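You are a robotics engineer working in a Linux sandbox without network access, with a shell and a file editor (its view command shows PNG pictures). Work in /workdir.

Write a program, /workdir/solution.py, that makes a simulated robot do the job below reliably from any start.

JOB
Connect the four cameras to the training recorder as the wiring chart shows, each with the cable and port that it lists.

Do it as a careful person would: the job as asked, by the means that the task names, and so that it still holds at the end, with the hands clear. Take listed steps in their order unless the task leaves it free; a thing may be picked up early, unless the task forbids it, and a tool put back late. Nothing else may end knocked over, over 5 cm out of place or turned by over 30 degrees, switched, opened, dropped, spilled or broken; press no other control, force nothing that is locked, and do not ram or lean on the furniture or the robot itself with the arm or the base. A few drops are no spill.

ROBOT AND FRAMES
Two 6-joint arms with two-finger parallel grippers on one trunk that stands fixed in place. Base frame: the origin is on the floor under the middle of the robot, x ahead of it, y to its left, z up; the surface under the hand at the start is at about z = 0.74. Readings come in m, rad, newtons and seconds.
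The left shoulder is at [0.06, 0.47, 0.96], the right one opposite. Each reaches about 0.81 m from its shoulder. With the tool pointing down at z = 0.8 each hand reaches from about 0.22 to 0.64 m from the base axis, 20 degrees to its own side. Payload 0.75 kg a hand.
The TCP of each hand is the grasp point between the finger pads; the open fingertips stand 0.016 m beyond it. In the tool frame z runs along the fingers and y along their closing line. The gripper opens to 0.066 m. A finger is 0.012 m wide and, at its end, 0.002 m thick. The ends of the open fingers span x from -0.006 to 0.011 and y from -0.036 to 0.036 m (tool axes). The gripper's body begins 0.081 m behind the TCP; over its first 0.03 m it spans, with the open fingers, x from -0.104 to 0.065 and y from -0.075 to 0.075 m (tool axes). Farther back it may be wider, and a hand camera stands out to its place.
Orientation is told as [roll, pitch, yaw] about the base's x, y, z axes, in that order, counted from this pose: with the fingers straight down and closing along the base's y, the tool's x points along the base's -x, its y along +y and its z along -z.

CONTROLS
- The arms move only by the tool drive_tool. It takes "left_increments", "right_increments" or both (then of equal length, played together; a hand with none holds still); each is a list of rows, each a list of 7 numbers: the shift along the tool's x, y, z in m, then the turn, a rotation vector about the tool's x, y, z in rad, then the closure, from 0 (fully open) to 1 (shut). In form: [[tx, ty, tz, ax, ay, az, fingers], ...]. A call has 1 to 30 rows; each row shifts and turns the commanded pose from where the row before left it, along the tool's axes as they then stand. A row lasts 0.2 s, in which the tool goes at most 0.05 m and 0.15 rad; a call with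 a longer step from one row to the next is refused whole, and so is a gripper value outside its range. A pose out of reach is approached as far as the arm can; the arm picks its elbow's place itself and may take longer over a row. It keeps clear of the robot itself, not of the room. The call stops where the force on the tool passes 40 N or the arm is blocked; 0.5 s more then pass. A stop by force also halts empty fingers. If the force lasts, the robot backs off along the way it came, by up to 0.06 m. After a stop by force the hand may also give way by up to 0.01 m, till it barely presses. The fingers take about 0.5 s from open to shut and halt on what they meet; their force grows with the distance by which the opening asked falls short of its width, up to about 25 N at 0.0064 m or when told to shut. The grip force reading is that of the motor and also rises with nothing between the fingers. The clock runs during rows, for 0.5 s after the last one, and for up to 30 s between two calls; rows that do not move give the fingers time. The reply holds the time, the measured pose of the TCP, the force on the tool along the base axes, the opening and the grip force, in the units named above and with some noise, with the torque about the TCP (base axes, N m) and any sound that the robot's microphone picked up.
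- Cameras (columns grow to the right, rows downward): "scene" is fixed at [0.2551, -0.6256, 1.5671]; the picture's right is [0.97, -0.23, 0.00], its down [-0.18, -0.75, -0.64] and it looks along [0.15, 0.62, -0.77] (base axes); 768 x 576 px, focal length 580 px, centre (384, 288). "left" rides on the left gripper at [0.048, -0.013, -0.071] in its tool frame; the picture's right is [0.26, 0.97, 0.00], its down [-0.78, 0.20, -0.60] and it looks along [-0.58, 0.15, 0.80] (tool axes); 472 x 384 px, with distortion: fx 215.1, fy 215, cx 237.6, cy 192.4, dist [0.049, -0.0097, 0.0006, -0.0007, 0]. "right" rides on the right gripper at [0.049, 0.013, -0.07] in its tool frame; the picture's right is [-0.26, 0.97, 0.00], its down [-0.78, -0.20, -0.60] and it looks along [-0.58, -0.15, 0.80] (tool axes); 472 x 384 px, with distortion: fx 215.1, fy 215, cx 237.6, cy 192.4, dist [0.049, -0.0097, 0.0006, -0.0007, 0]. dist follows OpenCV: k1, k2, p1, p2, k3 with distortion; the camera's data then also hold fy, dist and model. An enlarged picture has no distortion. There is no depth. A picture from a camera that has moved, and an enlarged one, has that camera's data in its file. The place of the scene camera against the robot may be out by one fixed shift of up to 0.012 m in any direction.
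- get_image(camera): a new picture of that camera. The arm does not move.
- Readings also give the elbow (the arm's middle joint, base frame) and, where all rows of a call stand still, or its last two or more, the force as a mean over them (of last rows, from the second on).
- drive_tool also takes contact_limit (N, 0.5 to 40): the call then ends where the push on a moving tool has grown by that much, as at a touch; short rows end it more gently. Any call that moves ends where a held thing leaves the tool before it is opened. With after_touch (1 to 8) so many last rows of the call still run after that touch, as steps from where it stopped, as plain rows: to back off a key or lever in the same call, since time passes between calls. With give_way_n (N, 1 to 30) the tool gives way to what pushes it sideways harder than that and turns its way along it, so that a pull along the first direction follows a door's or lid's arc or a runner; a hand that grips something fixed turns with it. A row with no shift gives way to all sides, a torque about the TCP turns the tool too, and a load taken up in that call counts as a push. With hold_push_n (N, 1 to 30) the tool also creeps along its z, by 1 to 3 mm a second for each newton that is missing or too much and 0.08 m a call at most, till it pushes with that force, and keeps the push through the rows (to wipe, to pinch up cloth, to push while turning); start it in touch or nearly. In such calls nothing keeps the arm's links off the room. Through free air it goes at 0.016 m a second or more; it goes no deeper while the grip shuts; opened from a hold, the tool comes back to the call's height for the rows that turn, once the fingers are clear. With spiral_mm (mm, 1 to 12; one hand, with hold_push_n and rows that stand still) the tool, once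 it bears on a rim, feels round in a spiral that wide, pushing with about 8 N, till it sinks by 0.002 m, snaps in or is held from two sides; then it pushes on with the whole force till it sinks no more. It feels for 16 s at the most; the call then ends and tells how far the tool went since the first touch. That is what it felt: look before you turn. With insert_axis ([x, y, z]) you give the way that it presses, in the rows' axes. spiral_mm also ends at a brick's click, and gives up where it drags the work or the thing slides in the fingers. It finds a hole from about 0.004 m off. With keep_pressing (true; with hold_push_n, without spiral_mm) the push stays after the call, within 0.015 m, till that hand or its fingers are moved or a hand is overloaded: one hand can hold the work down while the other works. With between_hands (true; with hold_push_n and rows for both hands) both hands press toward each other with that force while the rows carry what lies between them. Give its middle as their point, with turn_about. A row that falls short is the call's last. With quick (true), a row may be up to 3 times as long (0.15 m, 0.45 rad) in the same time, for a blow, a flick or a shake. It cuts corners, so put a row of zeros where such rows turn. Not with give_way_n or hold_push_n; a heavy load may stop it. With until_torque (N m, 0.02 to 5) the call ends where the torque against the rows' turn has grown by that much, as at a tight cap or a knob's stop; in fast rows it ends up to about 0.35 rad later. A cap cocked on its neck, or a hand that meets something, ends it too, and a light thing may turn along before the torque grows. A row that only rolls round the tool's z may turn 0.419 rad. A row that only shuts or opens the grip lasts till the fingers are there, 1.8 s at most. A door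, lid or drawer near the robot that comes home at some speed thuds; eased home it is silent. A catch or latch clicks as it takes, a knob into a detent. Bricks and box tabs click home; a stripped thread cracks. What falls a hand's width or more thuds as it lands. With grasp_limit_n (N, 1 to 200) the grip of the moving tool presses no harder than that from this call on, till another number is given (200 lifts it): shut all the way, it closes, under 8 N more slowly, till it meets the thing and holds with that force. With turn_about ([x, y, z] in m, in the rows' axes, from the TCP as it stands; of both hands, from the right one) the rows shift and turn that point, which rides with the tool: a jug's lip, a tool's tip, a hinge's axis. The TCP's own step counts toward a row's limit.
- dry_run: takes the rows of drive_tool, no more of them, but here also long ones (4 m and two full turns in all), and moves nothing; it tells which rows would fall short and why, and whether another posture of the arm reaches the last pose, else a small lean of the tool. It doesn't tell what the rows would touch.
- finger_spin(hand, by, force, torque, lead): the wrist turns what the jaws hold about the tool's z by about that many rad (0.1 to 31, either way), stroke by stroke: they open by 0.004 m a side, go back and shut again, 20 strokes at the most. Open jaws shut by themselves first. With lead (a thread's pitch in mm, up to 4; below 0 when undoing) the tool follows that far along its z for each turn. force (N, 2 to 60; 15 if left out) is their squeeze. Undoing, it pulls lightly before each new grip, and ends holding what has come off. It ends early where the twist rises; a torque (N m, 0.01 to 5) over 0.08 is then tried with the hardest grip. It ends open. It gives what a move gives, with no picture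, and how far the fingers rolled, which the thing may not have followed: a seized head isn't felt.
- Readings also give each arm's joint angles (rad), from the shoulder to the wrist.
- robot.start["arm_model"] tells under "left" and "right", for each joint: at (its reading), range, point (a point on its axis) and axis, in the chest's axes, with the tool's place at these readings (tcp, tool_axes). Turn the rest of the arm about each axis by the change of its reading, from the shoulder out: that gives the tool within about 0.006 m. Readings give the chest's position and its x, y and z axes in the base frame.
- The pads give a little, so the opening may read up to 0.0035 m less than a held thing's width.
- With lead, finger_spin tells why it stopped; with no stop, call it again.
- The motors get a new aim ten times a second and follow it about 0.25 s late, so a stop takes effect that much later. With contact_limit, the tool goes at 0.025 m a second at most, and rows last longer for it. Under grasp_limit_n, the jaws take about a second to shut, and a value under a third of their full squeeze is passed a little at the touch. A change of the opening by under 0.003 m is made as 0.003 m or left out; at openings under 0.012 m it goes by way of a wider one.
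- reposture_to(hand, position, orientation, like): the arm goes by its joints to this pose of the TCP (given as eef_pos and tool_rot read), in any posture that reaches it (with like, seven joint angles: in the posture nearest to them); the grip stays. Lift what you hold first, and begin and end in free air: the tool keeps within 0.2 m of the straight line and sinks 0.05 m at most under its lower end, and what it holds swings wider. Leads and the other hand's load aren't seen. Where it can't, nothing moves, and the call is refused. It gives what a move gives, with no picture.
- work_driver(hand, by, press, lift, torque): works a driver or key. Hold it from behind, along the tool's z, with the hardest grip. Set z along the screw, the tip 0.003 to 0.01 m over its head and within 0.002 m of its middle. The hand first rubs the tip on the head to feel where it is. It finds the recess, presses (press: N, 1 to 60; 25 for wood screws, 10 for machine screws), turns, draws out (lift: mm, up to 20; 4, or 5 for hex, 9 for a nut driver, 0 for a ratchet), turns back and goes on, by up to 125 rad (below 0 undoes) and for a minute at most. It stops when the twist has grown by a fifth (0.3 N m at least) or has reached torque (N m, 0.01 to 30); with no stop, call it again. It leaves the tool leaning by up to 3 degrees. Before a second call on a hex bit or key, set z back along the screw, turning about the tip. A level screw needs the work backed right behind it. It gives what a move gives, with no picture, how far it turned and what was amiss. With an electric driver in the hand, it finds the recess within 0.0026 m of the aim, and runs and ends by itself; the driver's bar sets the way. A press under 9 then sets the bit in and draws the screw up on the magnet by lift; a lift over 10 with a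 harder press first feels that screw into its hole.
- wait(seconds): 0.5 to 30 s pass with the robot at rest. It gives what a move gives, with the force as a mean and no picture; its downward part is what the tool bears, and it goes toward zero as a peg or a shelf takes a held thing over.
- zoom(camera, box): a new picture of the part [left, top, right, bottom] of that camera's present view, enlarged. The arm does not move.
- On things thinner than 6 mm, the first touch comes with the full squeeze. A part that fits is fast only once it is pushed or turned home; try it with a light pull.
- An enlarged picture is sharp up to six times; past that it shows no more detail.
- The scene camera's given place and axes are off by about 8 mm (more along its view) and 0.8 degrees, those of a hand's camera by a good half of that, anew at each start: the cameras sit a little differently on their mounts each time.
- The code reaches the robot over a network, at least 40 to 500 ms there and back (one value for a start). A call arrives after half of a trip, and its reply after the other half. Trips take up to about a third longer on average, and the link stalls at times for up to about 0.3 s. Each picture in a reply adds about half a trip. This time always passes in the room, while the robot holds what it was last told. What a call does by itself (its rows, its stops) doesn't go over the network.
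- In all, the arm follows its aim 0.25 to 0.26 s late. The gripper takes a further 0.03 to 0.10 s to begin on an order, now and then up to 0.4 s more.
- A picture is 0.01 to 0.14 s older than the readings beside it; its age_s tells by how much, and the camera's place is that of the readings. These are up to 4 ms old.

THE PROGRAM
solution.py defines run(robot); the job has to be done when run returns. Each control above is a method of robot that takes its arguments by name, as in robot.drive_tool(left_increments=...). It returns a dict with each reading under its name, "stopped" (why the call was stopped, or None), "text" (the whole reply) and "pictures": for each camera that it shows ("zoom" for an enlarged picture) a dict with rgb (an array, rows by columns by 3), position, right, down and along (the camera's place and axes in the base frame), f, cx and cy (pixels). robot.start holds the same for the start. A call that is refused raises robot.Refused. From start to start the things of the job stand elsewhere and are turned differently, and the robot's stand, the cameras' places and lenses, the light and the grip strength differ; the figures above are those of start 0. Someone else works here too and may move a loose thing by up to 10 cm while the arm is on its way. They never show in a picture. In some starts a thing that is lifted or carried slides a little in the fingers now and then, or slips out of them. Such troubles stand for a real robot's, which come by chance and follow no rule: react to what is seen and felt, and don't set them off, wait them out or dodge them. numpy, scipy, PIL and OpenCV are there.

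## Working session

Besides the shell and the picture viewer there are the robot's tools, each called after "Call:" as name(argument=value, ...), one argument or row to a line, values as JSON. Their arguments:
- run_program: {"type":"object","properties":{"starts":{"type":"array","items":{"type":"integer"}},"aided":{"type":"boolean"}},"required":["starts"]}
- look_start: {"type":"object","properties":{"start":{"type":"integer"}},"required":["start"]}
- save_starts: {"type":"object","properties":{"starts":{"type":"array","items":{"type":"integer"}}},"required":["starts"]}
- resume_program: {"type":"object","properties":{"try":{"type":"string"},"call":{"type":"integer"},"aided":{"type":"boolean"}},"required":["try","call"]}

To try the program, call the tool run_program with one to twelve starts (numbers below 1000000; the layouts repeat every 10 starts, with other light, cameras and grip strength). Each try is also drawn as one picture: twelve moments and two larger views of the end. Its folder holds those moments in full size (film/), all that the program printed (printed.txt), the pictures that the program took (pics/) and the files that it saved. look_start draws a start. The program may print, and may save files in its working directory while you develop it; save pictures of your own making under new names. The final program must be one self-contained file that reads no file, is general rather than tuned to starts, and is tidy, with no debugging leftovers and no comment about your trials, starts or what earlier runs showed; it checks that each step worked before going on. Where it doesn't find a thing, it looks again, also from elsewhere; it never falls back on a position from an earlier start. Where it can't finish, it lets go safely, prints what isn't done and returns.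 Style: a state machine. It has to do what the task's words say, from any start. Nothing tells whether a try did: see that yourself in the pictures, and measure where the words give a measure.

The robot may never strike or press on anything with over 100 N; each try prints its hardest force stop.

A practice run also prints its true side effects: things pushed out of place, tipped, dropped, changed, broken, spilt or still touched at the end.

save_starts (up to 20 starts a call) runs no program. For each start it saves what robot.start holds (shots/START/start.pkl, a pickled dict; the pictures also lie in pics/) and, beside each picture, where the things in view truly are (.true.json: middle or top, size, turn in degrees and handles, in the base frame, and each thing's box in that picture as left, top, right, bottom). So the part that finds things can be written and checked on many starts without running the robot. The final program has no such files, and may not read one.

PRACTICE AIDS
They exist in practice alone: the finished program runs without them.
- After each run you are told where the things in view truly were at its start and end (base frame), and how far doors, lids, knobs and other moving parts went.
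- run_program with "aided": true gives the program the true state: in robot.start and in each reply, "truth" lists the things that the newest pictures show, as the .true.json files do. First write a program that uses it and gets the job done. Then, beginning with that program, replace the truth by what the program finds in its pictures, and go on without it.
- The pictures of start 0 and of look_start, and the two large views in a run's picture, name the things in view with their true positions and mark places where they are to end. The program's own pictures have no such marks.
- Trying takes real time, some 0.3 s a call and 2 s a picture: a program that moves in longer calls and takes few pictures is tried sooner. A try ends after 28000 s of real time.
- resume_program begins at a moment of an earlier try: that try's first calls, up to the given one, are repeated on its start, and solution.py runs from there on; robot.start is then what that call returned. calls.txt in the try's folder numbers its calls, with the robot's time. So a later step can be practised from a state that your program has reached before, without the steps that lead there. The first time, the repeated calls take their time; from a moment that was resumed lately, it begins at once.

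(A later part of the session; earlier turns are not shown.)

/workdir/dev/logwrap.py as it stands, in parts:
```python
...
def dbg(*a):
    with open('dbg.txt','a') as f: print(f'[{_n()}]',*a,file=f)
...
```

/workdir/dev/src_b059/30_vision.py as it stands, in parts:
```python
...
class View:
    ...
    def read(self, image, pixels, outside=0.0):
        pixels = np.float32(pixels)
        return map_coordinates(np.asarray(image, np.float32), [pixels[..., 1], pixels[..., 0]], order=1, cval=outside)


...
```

```bash
cd /workdir; python3 dev/brief.py 059_start181 | cut -c1-150; python3 dev/brief.py 059_start184 | cut -c1-150
```

```text
== 059_start181
 order [('red',.255,None),('green',.295,.24019646951759713),('purple',.24,None),('orange',.285,None)]
74 Rc L (21,0,-9) d21 [.253 .136] -92 g l e HOME
117 Gc R (25,0,0) r [.287 .011] 96 g l >(33.4.6.)
140 Gc L (25,0,-9) d25 [.325 .05 ] 76 g l e HOME
181 Oc L (21,0,0) r [.3 .076] -56 g l >(31.-12.-75.)
206 Oc R (25,0,0) d25 [.324 -.114] -52 g l e HOME
261 tug Pc R 5 (8,0,0) [.458 -.084] -4. w.0037 >(39.-28.-45.)
298 tug Pc L 9 (8,0,0) [.185 -.05 ] 173.3 w.0034 !stop >(29.12.9.)
337 tug Pc R 3 (25,0,0) [.185 -.11 ] 158.5 w.0038 >(29.-8.12.)
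359 Pc L (40,0,17) r [.17 -.008] 176 g l >(29.14.9.)
402 tug Pc L 7 (8,0,0) [.175 .115] 179.4 w.0041 >(35.-14.-105.)
440 tug Pc L 9 (8,0,0) [.18 .085] 153.4 w.0028 >(37.10.75.)
463 Pc R (25,-15,-9) d25 [.216 -.013] -132 g g l RG >(264.3-5.8-163.5) g
489 Pc R (21,0,-44) d21 [.273 -.054] -151
493 Pc R (21,0,0) d21 [.269 -.059] -132 g l e HOME
534 Op R (32,0,-9) d32 [.447 -.051] 52 g l >(41.4.6.)
561 Op R (32,-15,0) d32 [.447 -.047] 52 g l e HOME
600 Gp R (25,0,-17) r [.441 -.049] 76
603 tug Gp R 12 (8,0,0) [.442 -.057] -2. w.0025 >(39.8.45.)
624 Gp L (8,-15,-9) d8 [.346 -.03 ] 84
627 Gp L (-20,0,17) d25 [.348 -.038] 88
630 Gp L (8,-15,-26) d8 [.349 -.039] 88 g l RG >(321.114.391.1) l RG >(321.912.891.1) l >(37.2.6.)
669 Gp L (21,-15,-26) d21 [.352 -.023] 88 g l RG >(344.734.996.5) g
701 Gp L (8,-30,-17) d8 [.333 -.04 ] 112
704 tug Gp L 9 (8,0,-12) [.33 -.03] -4.
730 Gp L (-5,-15,9) d25 [.333 -.04 ] 112
733 Gp L (8,30,26) d8 [.328 -.031] 115
737 tug Gp L 7 (8,0,-12) [.326 -.032] 2.8
763 tug Gp R 5 (8,0,0) [.326 -.04 ] 36.
789 tug Gp R 1 (8,0,0) [.338 -.021] 92. w.0083 !stop >(41.-12.15.)
828 tug Gp L 12 (8,0,0) [.335 -.042] -32. w.0017 >(43.16.75.)
850 tug Gp R 7 (8,0,0) [.356 -.009] -148.
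860 tug Gp R 5 (8,0,0) [.356 .005] 172.
885 tug Gp L 9 (8,0,0) [.43 -.02] -22.6
910 tug Gp R 3 (8,0,0) [.36 -.01] 108. w.0056 >(27.14.105.)
930 Gp R (32,0,17) r [.242 .062] 132
934 Gp L (21,0,44) d21 [.243 .048] 143 g
947 Gp L (17,0,44) d17 [.24 .024] 132
950 Gp L (25,54,-9) d25 [.26 .032] 138
954 Gp L (17,0,44) d17 [.244 .031] 133 g
984 tug Gp L 3 (8,0,0) [.335 .04 ] 13.2
1010 tug Gp L 5 (8,0,0) [.243 .025] -132. w.0
1045 tug Gp L 1 (8,0,0) [.341 .027] 52. w.004 >(41.8.45.)
1067 Gp L (8,0,44) d8 [.308 .048] 136 g g l >(33.26.75.)
1095 Gp L (-5,0,-9) r [.258 .179] 24 g l RG >(293.8167.3.6) g l RG >(293.4177.346.8) g l >(35.16..)
1167 Gp L (8,0,9) d8 [.266 .169] 32 g l RG >(30.2171.931.5) g l RG >(297.166.39.) g l >(33.34.6.)
1222 Gp L (25,0,-9) d25 [.383 .261] 32
1225 Gp L (25,0,35) d25 [.387 .262] 32
1228 Gp L (25,0,-9) d25 [.383 .264] 33 g l RG >(357.3322.932.7) l RG >(358.2323.32.7) l >(33.-2.-75.)
1269 Gp L (25,0,-17) d25 [.361 -.065] -44 g l e HOME
1306 Pp L (40,15,0) d40 [.192 .161] 140 g l e HOME
1347 tug Rp L 1 (8,0,-36) [.185 .19 ] -92. !short
1354 tug Rp L 3 (8,0,-36) [.185 .19 ] -92. !short
1379 tug Rp L 7 (8,0,12) [.18 .535] 135.1 w.0042 >(35.26.-75.)
1401 Rp L (40,-42,-9) d40 [.181 .172] -116 g !short
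1431 Rp L (40,-42,-9) d40 [.181 .172] -116 g !short
1461 Rp L (40,-42,-9) d40 [.181 .172] -116 g !short
1491 tug Rp L 7 (25,0,-12) [.182 .172] -112. w.0034 >(27.22.-9.)
1512 Rp L (32,0,0) d32 [.257 .22 ] -92 g l e HOME INSPECT
== 059_start184
 order [('purple',.261,None),('red',.311,None),('green',.355,None),('orange',.41,None)]
73 Pc R (25,0,0) d25 [.284 -.084] 96 g l e HOME
113 Rc L (21,0,0) d21 [.289 .045] -112 g l e HOME
152 Gc R (32,0,0) r [.396 -.095] 68 g l >(39.10.75.)
175 Gc R (25,0,0) r [.381 -.064] 68 g l >(31.8.9.) !stop
197 Gc L (25,-42,-9) d25 [.358 -.021] 80 g l e HOME
241 Oc L (21,0,0) r [.387 .15 ] -108 g l >(37.-12.-9.)
266 Oc R (25,0,0) d25 [.358 -.12 ] -96 g l e HOME
306 Gp R (25,-30,-17) r [.459 -.125] 36 g l >(29.10.9.)
330 Gp L (25,0,0) d25 [.358 .115] 92 g l !stop give up >(43.12.6.)
354 Gp L (25,-15,0) d25 [.453 .086] 44 g l e HOME
393 Pp L (25,0,0) d25 [.341 .22 ] 80 g l e HOME
432 Rp L (21,0,0) d21 [.318 .259] -52 g l e HOME
479 Op L (32,0,0) d32 [.335 .419] 56 g l >(39.-4.-75.)
502 Op L (-5,15,-44) d32 [.449 .151] 76 g
515 tug Op L 9 (8,0,0) [.449 .152] -48.
527 tug Op L 12 (8,0,0) [.457 .157] -56.
557 Op L (32,15,0) d32 [.286 .17 ] 144
584 tug Op L 12 (8,0,0) [.5 .135] -23. w.0
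599 tug Op L 15 (8,0,0) [.461 .167] -44.
625 tug Op L 7 (8,0,0) [.459 .169] -12. w.0038 >(43.-10.-6.)
648 Op R (40,15,0) d40 [.448 .005] 8 g l >(33.-10.-105.)
671 Op R (21,0,-44) d21 [.238 -.064] -128
674 tug Op R 5 (8,0,0) [.24 -.064] -132. w.0042 >(29.-12.-9.) !stop
696 Op L (21,15,44) d21 [.221 .07 ] 104 g l RG >(28.867.591.3) !stop l >(37.16.6.)
747 tug Op L 7 (8,0,0) [.22 .115] -139.3 w.0102
780 tug Op R 3 (8,0,12) [.295 .158] 36. w.007 >(37.12.15.)
801 Op R (25,0,26) r [.312 .154] 16 g l >(39.-22.-6.)
825 tug Op R 1 (8,0,0) [.318 -.021] 48. w.0035 >(33.4.45.)
847 tug Op L 1 (8,0,0) [.315 .037] 48. w.0054 >(39.24.45.)
868 Op L (17,30,-44) d32 [.363 .132] 92
872 Op L (25,0,-9) r [.361 .131] 92 g l >(41.18.3.)
898 Op R (25,0,-17) r [.356 .132] 104
901 tug Op R 5 (8,0,-12) [.358 .131] 136.
910 Op L (25,0,-9) r [.356 .134] 104 g l >(33.20.9.)
951 tug Op L 1 (8,0,0) [.344 .14 ] 112. w.0032 >(31.18.105.)
972 tug Op L 3 (8,0,-12) [.32 .141] 132. !route
999 tug Op R 1 (8,0,0) [.235 .065] -179.8 w.0029 >(27.-22.-9.)
1038 tug Op R 1 (25,0,0) [.185 -.13 ] -166. w.0032 >(27.-34.-105.)
1065 Op R (21,-15,44) d21 [.31 -.235] 52
1080 Op R (21,-15,44) d21 [.309 -.235] 52
1094 Op R (25,0,-26) r [.248 -.301] -136 g l >(35.-36.-9.)
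1123 Op R (25,0,0) r [.341 -.356] -96 g l >(39.-36.-6.)
1153 tug Op R 1 (8,0,0) [.342 -.353] -104. w.0035 >(29.-28.-12.)
1173 tug Op R 1 (8,0,0) [.283 -.28 ] -124. w.0035 >(27.-36.-12.)
1199 Op R (17,-30,-44) d40 [.281 -.347] -108
1202 Op R (32,0,-9) d32 [.283 -.347] -110 g l >(33.-36.-9.)
1230 tug Op R 3 (8,0,0) [.325 -.357] -96. w.0067 >(27.-28.-12.)
1252 Op R (21,-15,-44) d21 [.236 -.255] -140
1255 Op R (40,0,26) d40 [.239 -.252] -145 g l e HOME INSPECT
```

```bash
cd /workdir; cat dev/story.py; python3 dev/story.py 059_start199 60 1000
```

```text
"""story.py RUN lo hi [cols] [S]: a top view stitched from each survey."""
exec(open('/workdir/dev/lib.py').read())
import re
def topview(view,S):
    xs=np.arange(0.53,0.13,-1/S); ys=np.arange(0.47,-0.47,-1/S)
    P=np.stack([np.repeat(xs[:,None],len(ys),1),np.repeat(ys[None],len(xs),0),np.full((len(xs),len(ys)),0.745)],-1).reshape(-1,3)
    px=view.project(P).reshape(len(xs),len(ys),2).astype(np.float32)
    im=cv2.remap(np.uint8(np.clip(view.rgb,0,255)),px[...,0],px[...,1],cv2.INTER_AREA)
    f=cv2.remap(np.uint8(~view.fingers),px[...,0],px[...,1],cv2.INTER_NEAREST)
    return im,f>0
R=Replay(sys.argv[1]); lo,hi=int(sys.argv[2]),int(sys.argv[3]); cols=int(sys.argv[4]) if len(sys.argv)>4 else 3; S=int(sys.argv[5]) if len(sys.argv)>5 else 520
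groups=[]
for n,t in R.lines:
    if t.startswith('-- survey'): groups.append([n,[],''])
    elif t.startswith('survey') and groups: groups[-1][1].append(n)
    elif re.match('## (pick|tug)',t) and groups and not groups[-1][2]:
        m=re.search(r"(pick|tug) the (\w)\w+ cable's (\w)",t); p=re.findall(r'\[([^\]]*)\]',t)[0].split()
        groups[-1][2]=(f'{m[1]} {m[2].upper()}{"c" if m[3]=="c" else "p"}',float(p[0]),float(p[1]))
out=[]
for n,idx,what in groups:
    if not lo<=n<=hi or not idx: continue
    acc=None
    for i in idx[::-1]:
        im,f=topview(R.view(i),S); acc=im*0 if acc is None else acc; acc[f]=im[f]
    acc=np.ascontiguousarray(acc)
    if what: cv2.circle(acc,(int((0.47-what[2])*S),int((0.53-what[1])*S)),9,(0,0,255),1)
    cv2.putText(acc,f'{n} {what[0] if what else ""}',(3,14),0,.5,(255,255,0),1); out.append(np.pad(acc,((0,3),(0,3),(0,0))))
while len(out)%cols: out.append(out[0]*0)
cv2.imwrite('/tmp/m.png',np.vstack([np.hstack(out[k:k+cols]) for k in range(0,len(out),cols)])[...,::-1])
```

View /tmp/m.png

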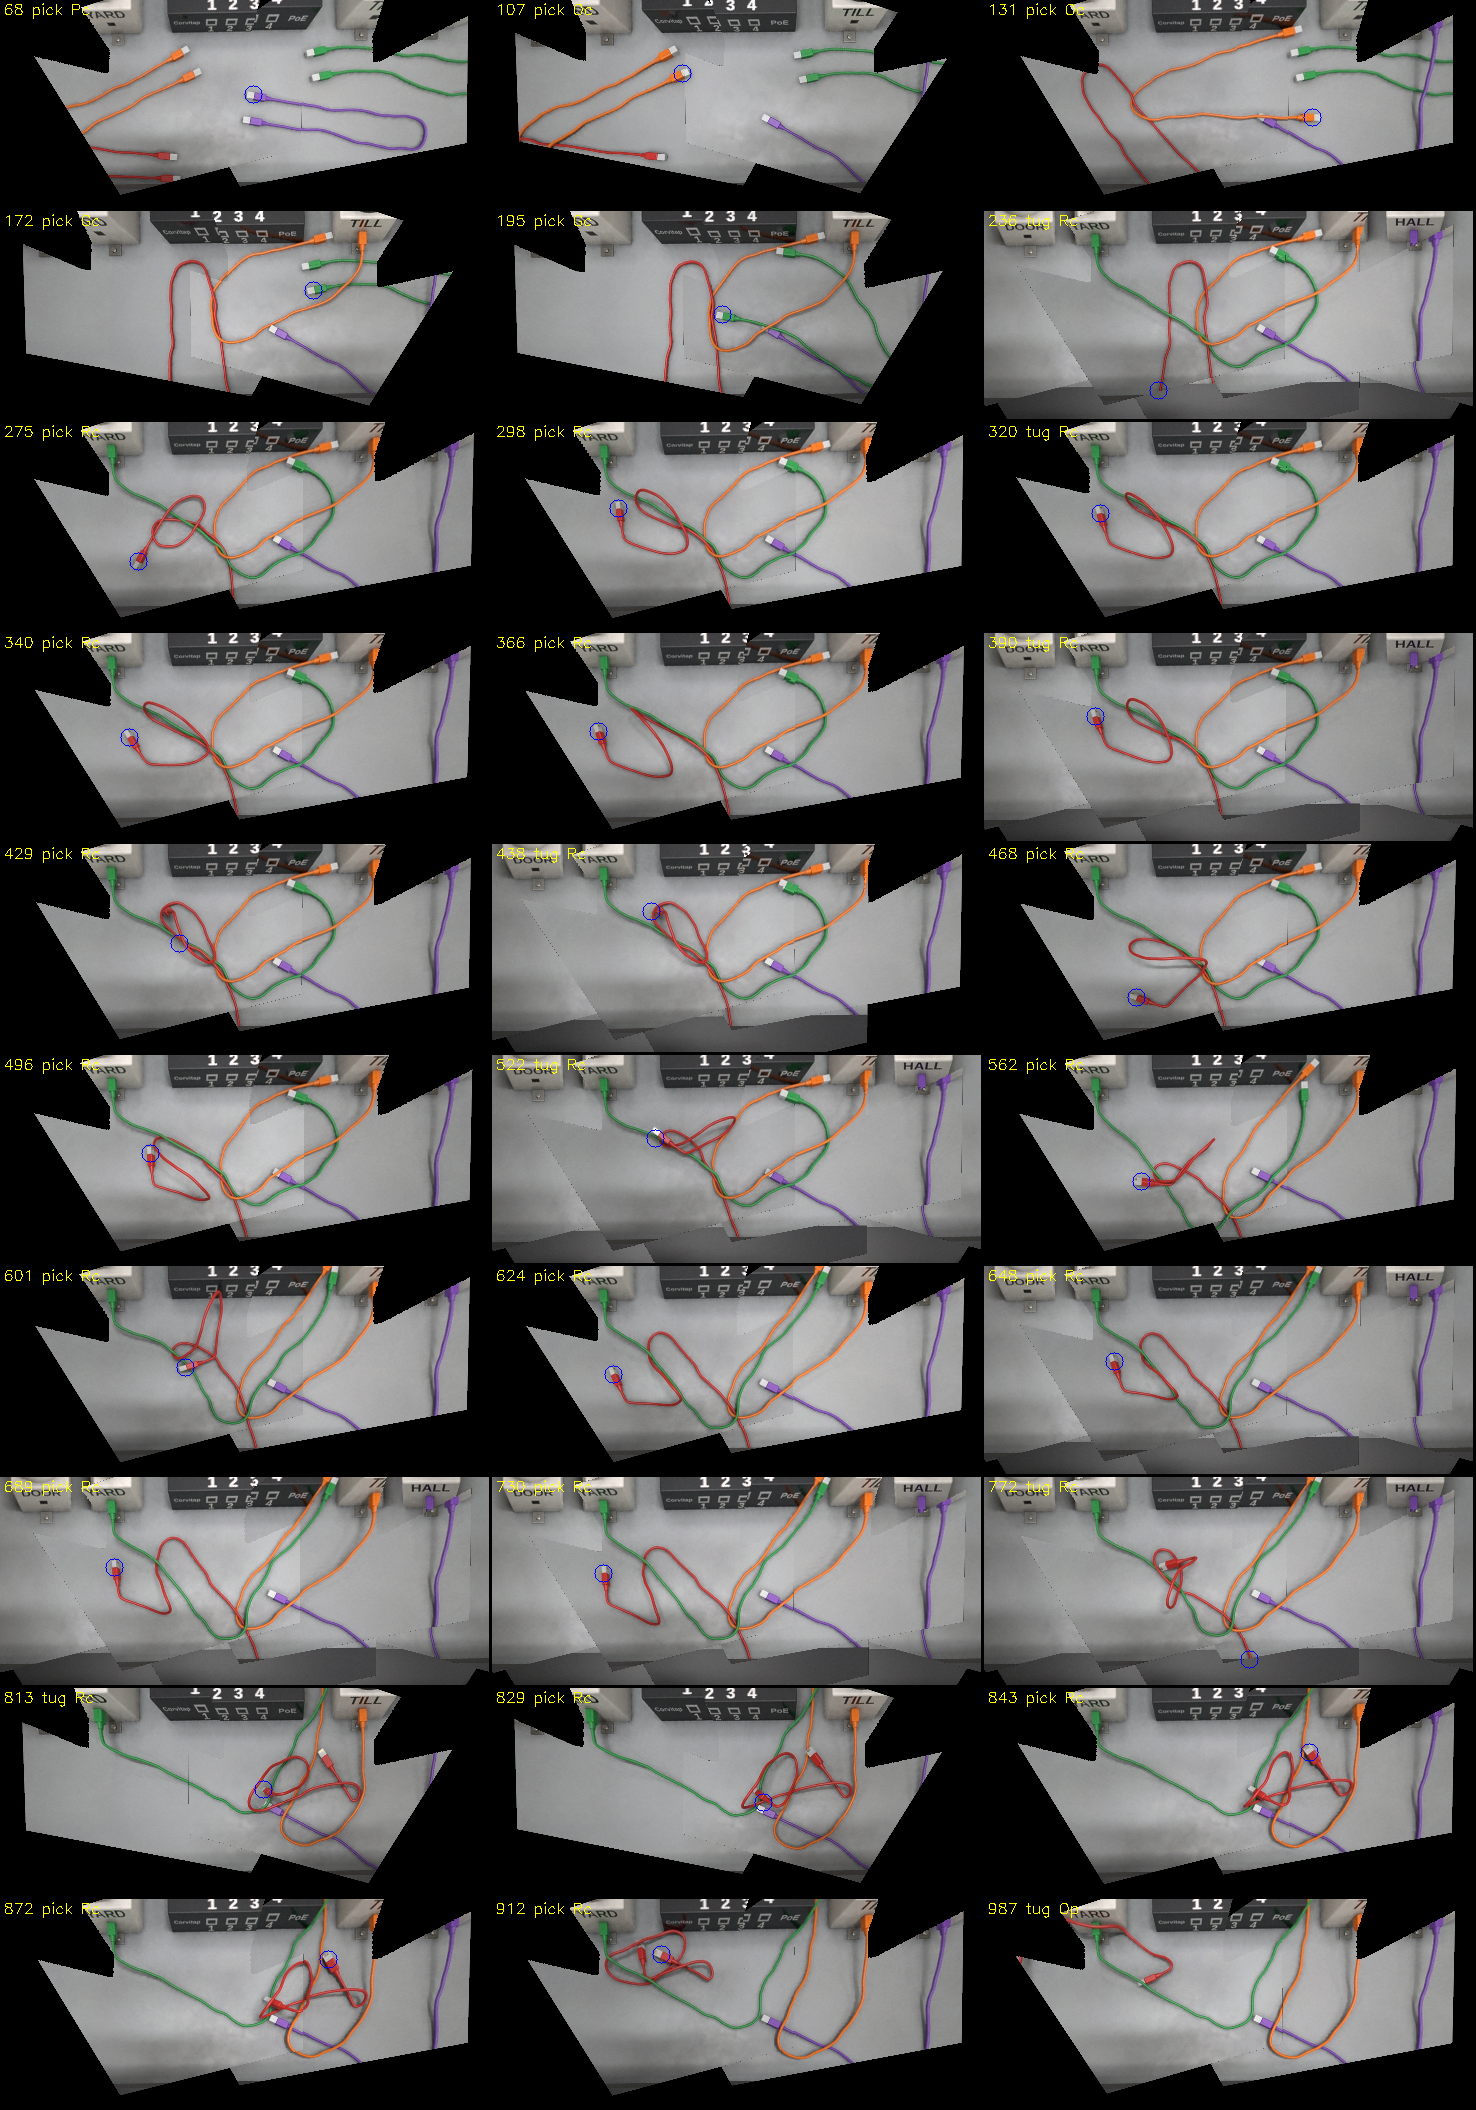

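```bash
cd /workdir; python3 dev/story.py 059_start199 1120 3000 4 380
```

```text
(no output)
```

View /tmp/m.png

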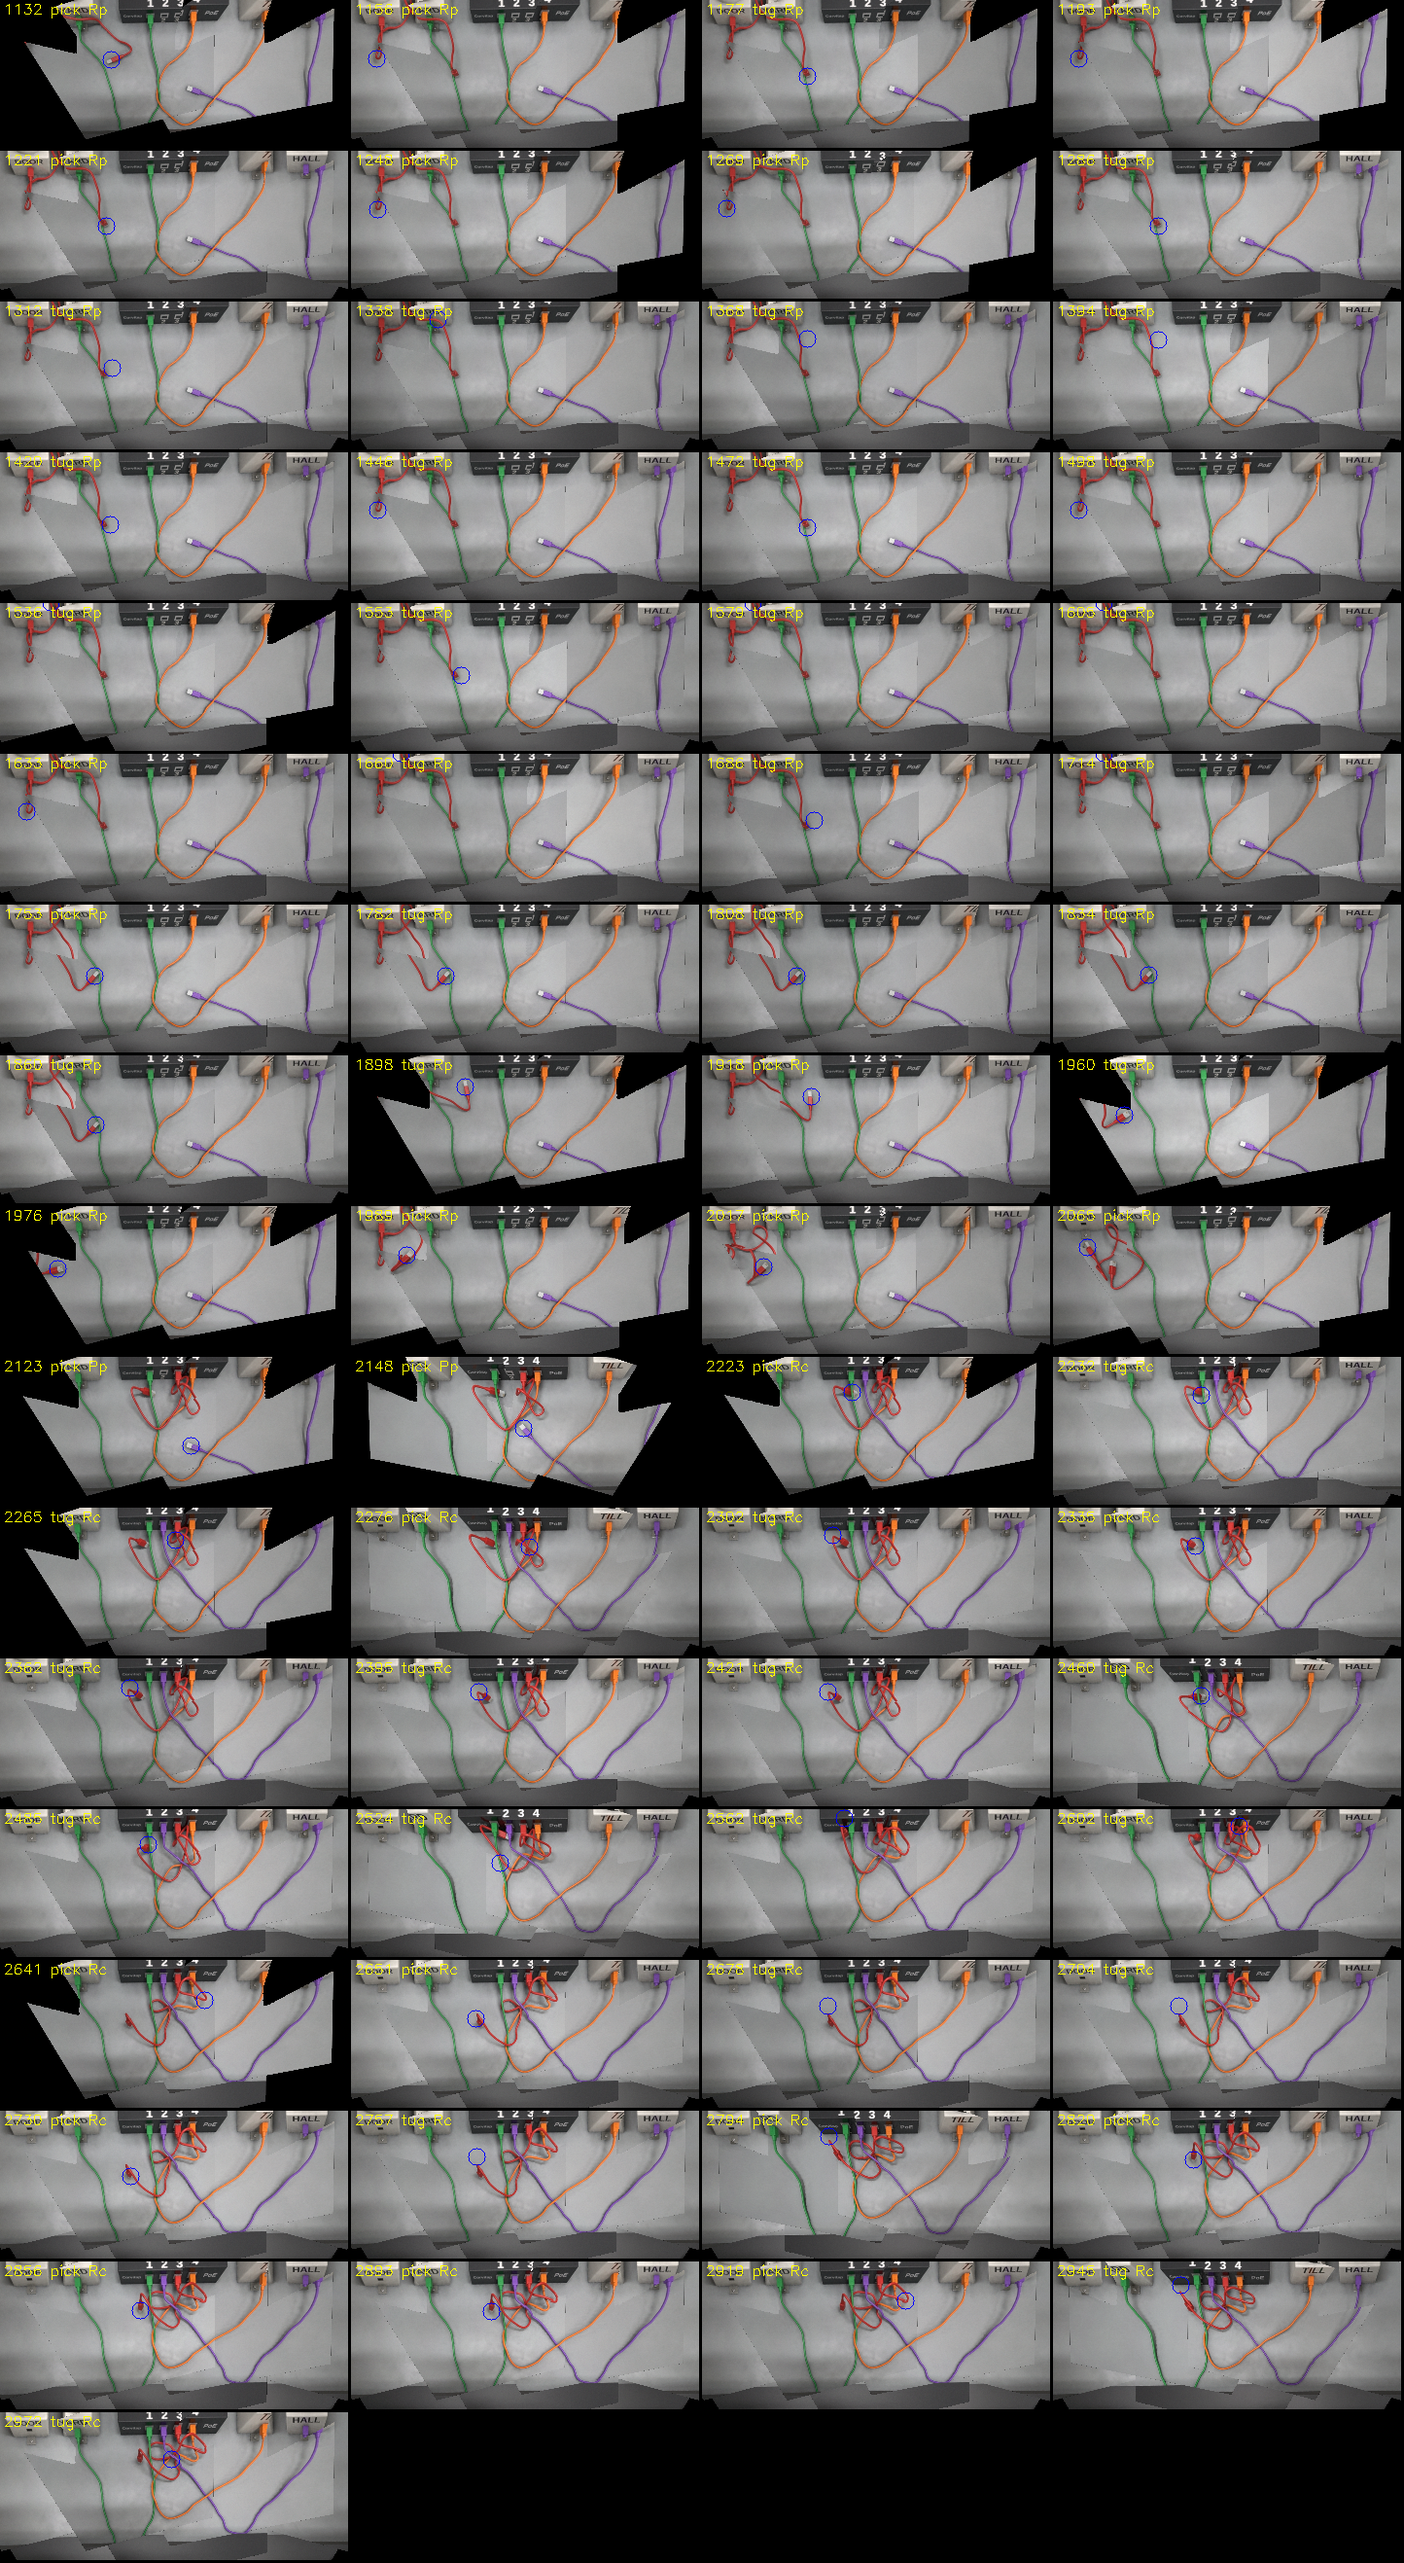

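```bash
cd /workdir; cat > dev/bylayout.py <<'E'
import glob,re,sys
rows=[]
for d in sorted(glob.glob('runs/0*')):
    n=int(d[5:8]); s=int(d.split('start')[1])
    if n<int(sys.argv[1]): continue
    try: L=open(d+'/dbg.txt').read()
    except: continue
    if '-- calibrate' not in L: continue
    t=re.findall(r'-- \w+ t (\d+)',L)
    seq=[];cnt=0;last=None
    for m in re.finditer(r"-- survey|## home the (\w)\w+ cable's (\w)",L):
        if m[0]=='-- survey': cnt+=1
        else: seq.append(f"{m[1].upper()}{'c' if m[2]=='c' else 'p'}{cnt}"); cnt=0
    rows.append((s%10,n,s,t[-1],' '.join(seq),f'+{cnt}'))
for r in sorted(rows): print(*r)
E
python3 dev/bylayout.py 39
```

```text
0 39 120 714 Rc1 Pc1 Gc2 Oc2 Op2 Pp1 Rp2 Gp2 +1
0 45 130 1034 Rc1 Pc1 Gc2 Oc2 Op2 Pp1 Rp2 Gp2 +1
0 50 140 766 Rc1 Pc1 Gc2 Oc2 Op2 Pp1 Rp2 Gp2 +1
0 54 140 93  +0
0 55 160 742 Pc1 Oc2 Rc1 Gc2 Op1 Gp1 Rp2 Pp1 +1
0 59 180 772 Pc1 Oc2 Rc1 Gc2 Op1 Gp1 Rp2 Pp1 +1
1 39 121 988 Pc1 Rc1 Oc2 Gc2 Op1 Gp7 Rp1 Pp3 +1
1 45 131 1324 Pc1 Rc1 Gc2 Oc2 Op1 Gp10 Rp1 Pp1 +1
1 50 141 1588 Pc1 Rc1 Oc2 Gc2 Op2 Gp4 Rp1 Pp13 +1
1 51 141 1150 Pc1 Oc2 Rc1 Gc2 Gp4 Op2 Rp1 Pp5 +1
1 54 141 112  +0
1 55 161 1086 Rc1 Gc2 Pc1 Oc2 Op1 Gp2 Rp1 Pp4 +1
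1 59 181 2954 Rc1 Gc2 Oc2 Pc7 Op2 Gp22 Pp1 Rp8 +1
2 39 122 810 Pc1 Rc1 Gc2 Oc4 Gp1 Op1 Pp1 Rp1 +1
2 45 132 755 Pc1 Rc1 Gc2 Oc2 Gp2 Op1 Pp1 Rp1 +1
2 50 142 1156 Pc1 Rc1 Gc2 Oc2 Pp1 Op1 Rp1 Gp8 +1
2 54 142 125  +0
2 55 162 987 Rc1 Gc2 Pc2 Oc2 Op3 Gp5 Rp1 Pp1 +1
2 59 182 1088 Rc1 Gc2 Pc1 Oc2 Gp1 Op3 Pp1 Rp1 +1
3 39 123 1459 Rc1 Pc1 Gc2 Oc4 Gp4 Rp1 Op5 Pp8 +1
3 45 133 2231 Pc1 Rc1 Gc2 Oc2 Gp1 Op7 +29
3 50 143 2229 Pc1 Rc1 Gc2 Oc2 Gp1 +39
3 50 153 1735 Pc1 Rc1 Gc2 Oc3 Gp2 Pp1 Rp5 Op17 +1
3 51 143 860 Pc1 Oc2 Rc1 Gc2 Op1 Gp2 Rp1 Pp4 +1
3 54 143 108  +0
3 55 163 931 Oc2 Gc2 Op2 Rp1 Gp3 Pp3 +1
3 55 173 937 Pc1 Oc2 Rc1 Gc2 Op1 Gp2 Rp1 Pp5 +1
3 59 183 1054 Pc1 Oc2 Rc1 Gc2 Op1 Rp1 Gp2 Pp8 +1
3 59 193 1484 Pc1 Oc2 Rc1 Gc2 Op1 Gp2 Rp1 Pp11 Rp5 +1
4 39 124 1042 Pc1 Rc1 Oc4 Gc2 Op6 Rp1 Gp2 Pp2 +1
4 45 134 1178 Pc1 Rc1 Oc4 Gc2 Op7 Rp1 Gp2 Pp1 +1
4 50 144 1258 Pc1 Rc1 Oc4 Gc5 Op2 Gp3 Rp1 Pp1 +1
4 54 144 108  +0
4 55 164 1299 Rc1 Gc2 Pc1 Oc2 Op3 Gp4 Rp1 Pp5 +1
4 59 184 2007 Pc1 Rc1 Gc3 Oc2 Gp3 Pp1 Rp1 Op32 +1
5 39 125 733 Rc1 Pc1 Oc2 Gc2 Gp2 Op1 Pp2 Rp1 +1
5 45 135 694 Rc1 Pc1 Oc2 Gc2 Gp2 Op1 Pp2 Rp1 +1
5 50 145 803 Rc1 Pc1 Oc2 Gc2 Gp1 Op1 Pp2 Rp1 +1
5 55 165 778 Rc1 Pc1 Oc2 Gc2 Gp1 Op1 Rp2 Pp2 +1
5 59 185 744 Rc1 Pc1 Oc2 Gc2 Gp1 Op1 Rp1 Pp2 +1
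6 39 126 958 Rc1 Pc1 Oc2 Gc2 Rp1 Op2 Gp2 Pp2 +1
6 45 136 1096 Rc1 Pc1 Gc2 Oc4 Gp1 Rp1 Pp2 Op4 +1
6 50 146 1482 Rc2 Pc1 Gc2 Oc2 Gp2 Pp2 Rp5 Op3 Gp2 +1
6 51 146 1004 Pc1 Oc2 Rc1 Gc2 Gp1 Op2 Rp1 Pp2 +1
6 54 146 129  +0
6 55 166 983 Pc1 Oc2 Rc2 Gc2 Op2 Gp3 Rp2 Pp2 +1
6 59 186 798 Pc1 Oc2 Rc1 Gc2 Op3 Gp1 Rp1 Pp2 +1
7 39 127 707 Pc1 Rc1 Gc2 Oc2 Gp1 Op1 Rp1 Pp1 +1
7 45 137 704 Rc1 Pc1 Gc2 Oc2 Gp1 Op2 Rp1 Pp1 +1
7 50 147 963 Rc1 Pc1 Gc2 Oc2 Op2 Gp1 Pp1 Rp3 +1
7 55 167 1024 Pc1 Rc1 Oc2 Gc2 Gp4 Op2 Rp1 Pp1 +1
7 59 187 924 Pc1 Rc1 Oc2 Gc2 Op1 Gp1 Rp1 Pp2 +1
8 39 128 944 Rc1 Pc1 Gc1 Oc3 Gp1 Op3 Rp1 Pp1 +1
8 45 138 743 Rc1 Pc1 Gc1 Oc3 Gp1 Op1 Pp1 Rp1 +1
8 50 148 687 Rc1 Pc1 Gc1 Oc2 Gp1 Op2 Pp2 Rp1 +1
8 54 148 102  +0
8 55 168 853 Pc1 Rc1 Gc1 Oc2 Gp3 Op1 Rp1 Pp1 +1
8 59 188 998 Pc1 Rc1 Gc1 Oc2 Pp1 Op6 Rp1 Gp5 +1
9 39 129 1511 Rc1 Pc1 Oc3 Gc2 Gp1 Pp2 Op3 Rp12 +1
9 45 139 2243 Rc1 Pc1 Oc2 Gc2 Gp2 Op1 Pp2 Rp7 +18
9 50 149 2246 Rc3 Pc1 Oc2 Gc2 Gp2 Pp2 Op19 Rp4 +1
9 50 159 1548 Rc1 Pc1 Oc2 Gc2 Gp2 Pp2 Op3 Rp12 +1
9 51 149 1660 Pc1 Oc2 Gc2 Rc5 Op3 Gp1 Pp3 Rp5 +1
9 54 149 152  +0
9 55 169 2218 Pc1 Oc2 Gc2 Rc3 Gp7 Op2 Pp2 +24
9 55 179 2234 Pc1 Oc2 Gc2 Rc3 Op2 Gp9 Rp13 +5
9 59 189 1428 Pc1 Oc2 Gc2 Rc2 Gp2 Op6 Pp2 Rp14 +1
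9 59 199 4504 Pc1 Oc2 Gc2 Rc24 Op3 Gp2 Rp36 Pp2 +29
```

```bash
cd /workdir; for d in runs/059*; do echo $d $(stat -c %y $d/dbg.txt | cut -c12-19) $(ls -tr $d/v | head -1 | xargs -I{} stat -c %y $d/v/{} | cut -c12-19); done; nproc; cat dev/logwrap.py | head -60; ls shots | tr '\n' ' '
```

```text
runs/059_start180 22:47:33 22:34:22
runs/059_start181 23:36:50 22:34:17
runs/059_start182 22:53:54 22:34:06
runs/059_start183 22:53:00 22:34:01
runs/059_start184 23:22:19 22:34:14
runs/059_start185 22:46:50 22:34:22
runs/059_start186 22:49:15 22:34:20
runs/059_start187 22:49:28 22:34:39
runs/059_start188 22:55:26 22:34:27
runs/059_start189 23:02:12 22:34:32
runs/059_start193 23:05:45 22:34:07
runs/059_start199 00:03:10 22:34:17
2


# ---- development wrapper
import pickle as _pk, time as _tm, io as _io, glob as _gl, copy as _cp, os as _os
np.set_printoptions(precision=3,suppress=True,linewidth=250,legacy='1.25')
class _Log:
    def __init__(s,r): s.r=r; s.start=r.start; s.Refused=r.Refused; s.log=[]; s.base=0; s.snaps={}
    def __getattr__(s,n):
        if n.startswith('__'): raise AttributeError(n)
        f=getattr(s.r,n)
        def g(**k):
            try: o=f(**k)
            except s.Refused as e:
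                dbg('REFUSED',n,e); raise
            q={a:b for a,b in o.items() if a not in('pictures','text')}
            q['pictures']={c:{**p,'rgb':cv2.imencode('.png',p['rgb'])[1].tobytes()} for c,p in o.get('pictures',{}).items()}
            s.log.append((n,'',k,q))
            if o.get('stopped'): dbg('   [stopped]',o['stopped'][:150])
            for l in o.get('text','').split('\n'):
                if any(w in l for w in('sound','heard','click','thud','microphone','short','reach')) or (n=='drive_tool' and l.strip() and not l.startswith(('left','right','chest','time_s','stops so far','stopped in'))): dbg('   [text]',l[:200])
            return o
        return g
_LOG=None
def _n(): return _LOG.base+len(_LOG.log) if _LOG else 0
def dbg(*a):
    with open('dbg.txt','a') as f: print(f'[{_n()}]',*a,file=f)
def say(*a): dbg('##',*a)
def shot(view,name,*plugs,socket=None):
    _os.makedirs('v',exist_ok=True); overlay(view,f'v/{_n():04d}_{name}',plugs,socket)
def checkpoint(job,state):
    dbg('--',state.__name__,'t',round(job.hand.readings['time_s']),'cpu',round(_tm.process_time()))
    if state.__name__ in('survey','inspect'):
        keep=job.views,job.pick; job.views,job.pick=[],None
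        for h in job.hands: h.robot=None
        rd=job.hand.readings; rd.pop('pictures',None)
        _LOG.snaps[_n()]=(state.__name__,_flat(job))
        for h in job.hands: h.robot=_LOG
        job.views,job.pick=keep
class _P(_pk.Pickler):
    def persistent_id(s,o): return o.__name__ if isinstance(o,type) and o.__name__ in globals() and globals()[o.__name__] is o and o.__module__==Job.__module__ else None
    def reducer_override(s,o):
        if type(o).__module__==Job.__module__ and not isinstance(o,type): return (object.__new__,(type(o),),o.__dict__)
        return NotImplemented
class _U(_pk.Unpickler):
    def persistent_load(s,n): return globals()[n]
def _flat(o):
    b=_io.BytesIO(); _P(b).dump(o); return b.getvalue()
_run=run
def run(robot):
    global _LOG
    _LOG=r=_Log(robot)
    try:
        if 'RESUME' in globals():
            for RES in RESUME:
                start,log,snaps=_pk.load(open(_gl.glob(f'/workdir/runs/{RES[0]}*')[0]+'/log.pkl','rb'))
                if abs(_U(_io.BytesIO(snaps[RES[1]][1])).load().hand.readings['time_s']-robot.start['time_s'])<1.5: break
            else: raise SystemExit('no snapshot')
            r.start=start; r.base=RES[1]; name,flat=snaps[RES[1]]
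            job=Job(r); old=_U(_io.BytesIO(flat)).load(); job.__dict__.update(old.__dict__)
            for h in job.hands:
0 1 10 11 12 13 14 15 16 17 18 19 2 3 4 5 6 7 8 9 
```

```bash
cd /workdir; for d in runs/059* runs/055*; do echo $(basename $d) $(grep -h ' over ' $d/dbg.txt | cut -d' ' -f3- | tr '\n' ';'); done | sort -t t -k3.3 | cut -c1-220; python3 - <<'E'
import cv2,glob,numpy as np
ims=[]
for s in range(180,190):
    f=sorted(glob.glob(f'/workdir/runs/059_start{s}/v/*sort*'))
    im=np.hstack([cv2.resize(cv2.imread(k),(330,268),interpolation=cv2.INTER_AREA) for k in f[::-1]]); cv2.putText(im,str(s),(3,16),0,.6,(0,255,255),2); ims.append(im)
cv2.imwrite('/tmp/m.png',np.vstack([np.hstack(ims[k:k+2]) for k in range(0,10,2)]))
E
```

```text
059_start180 orange red [0.381 0.444] 12;orange red [0.376 0.338] 9;
055_start160 orange red [0.384 0.442] 10;orange red [0.379 0.337] 8;
055_start161 purple green [ 0.307 -0.316] 11;green purple [ 0.291 -0.28 ] 18;
059_start181 purple green [ 0.309 -0.313] 10;green purple [ 0.292 -0.278] 18;
055_start162 green purple [ 0.412 -0.397] 8;green purple [ 0.342 -0.286] 14;
059_start182 green purple [ 0.413 -0.4 ] 8;green purple [ 0.343 -0.289] 15;
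055_start163 green purple [ 0.272 -0.342] 11;purple green [ 0.27 -0.276] 25;orange red [0.296 0.299] 9;red orange [0.25 0.369] 7;
055_start173 purple green [ 0.273 -0.274] 20;green purple [ 0.274 -0.341] 11;orange red [0.301 0.297] 9;red orange [0.255 0.368] 7;
059_start193 purple green [ 0.273 -0.275] 23;green purple [ 0.274 -0.341] 11;orange red [0.299 0.297] 9;red orange [0.253 0.368] 7;
059_start183 purple green [ 0.273 -0.276] 25;green purple [ 0.275 -0.342] 11;orange red [0.302 0.3 ] 9;red orange [0.255 0.371] 7;
055_start164 green purple [ 0.325 -0.369] 10;
059_start184 green purple [ 0.325 -0.37 ] 10;purple green [ 0.316 -0.312] 38;
055_start165
059_start185
055_start166 orange red [0.29 0.203] 10;orange red [0.307 0.18 ] 43;orange red [0.306 0.185] 56;orange red [0.344 0.309] 9;orange red [0.325 0.164] 9;orange red [0.367 0.251] 10;
059_start186 orange red [0.291 0.201] 10;orange red [0.307 0.179] 43;orange red [0.306 0.183] 55;orange red [0.345 0.307] 9;orange red [0.327 0.16 ] 9;orange red [0.368 0.249] 10;
055_start167
059_start187
055_start168
059_start188
059_start199 orange red [0.253 0.348] 9;red orange [0.264 0.415] 7;
055_start179 orange red [0.253 0.349] 10;red orange [0.265 0.416] 6;
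055_start169 orange red [0.254 0.346] 9;red orange [0.265 0.413] 7;
059_start189 orange red [0.254 0.348] 8;red orange [0.265 0.416] 6;
```

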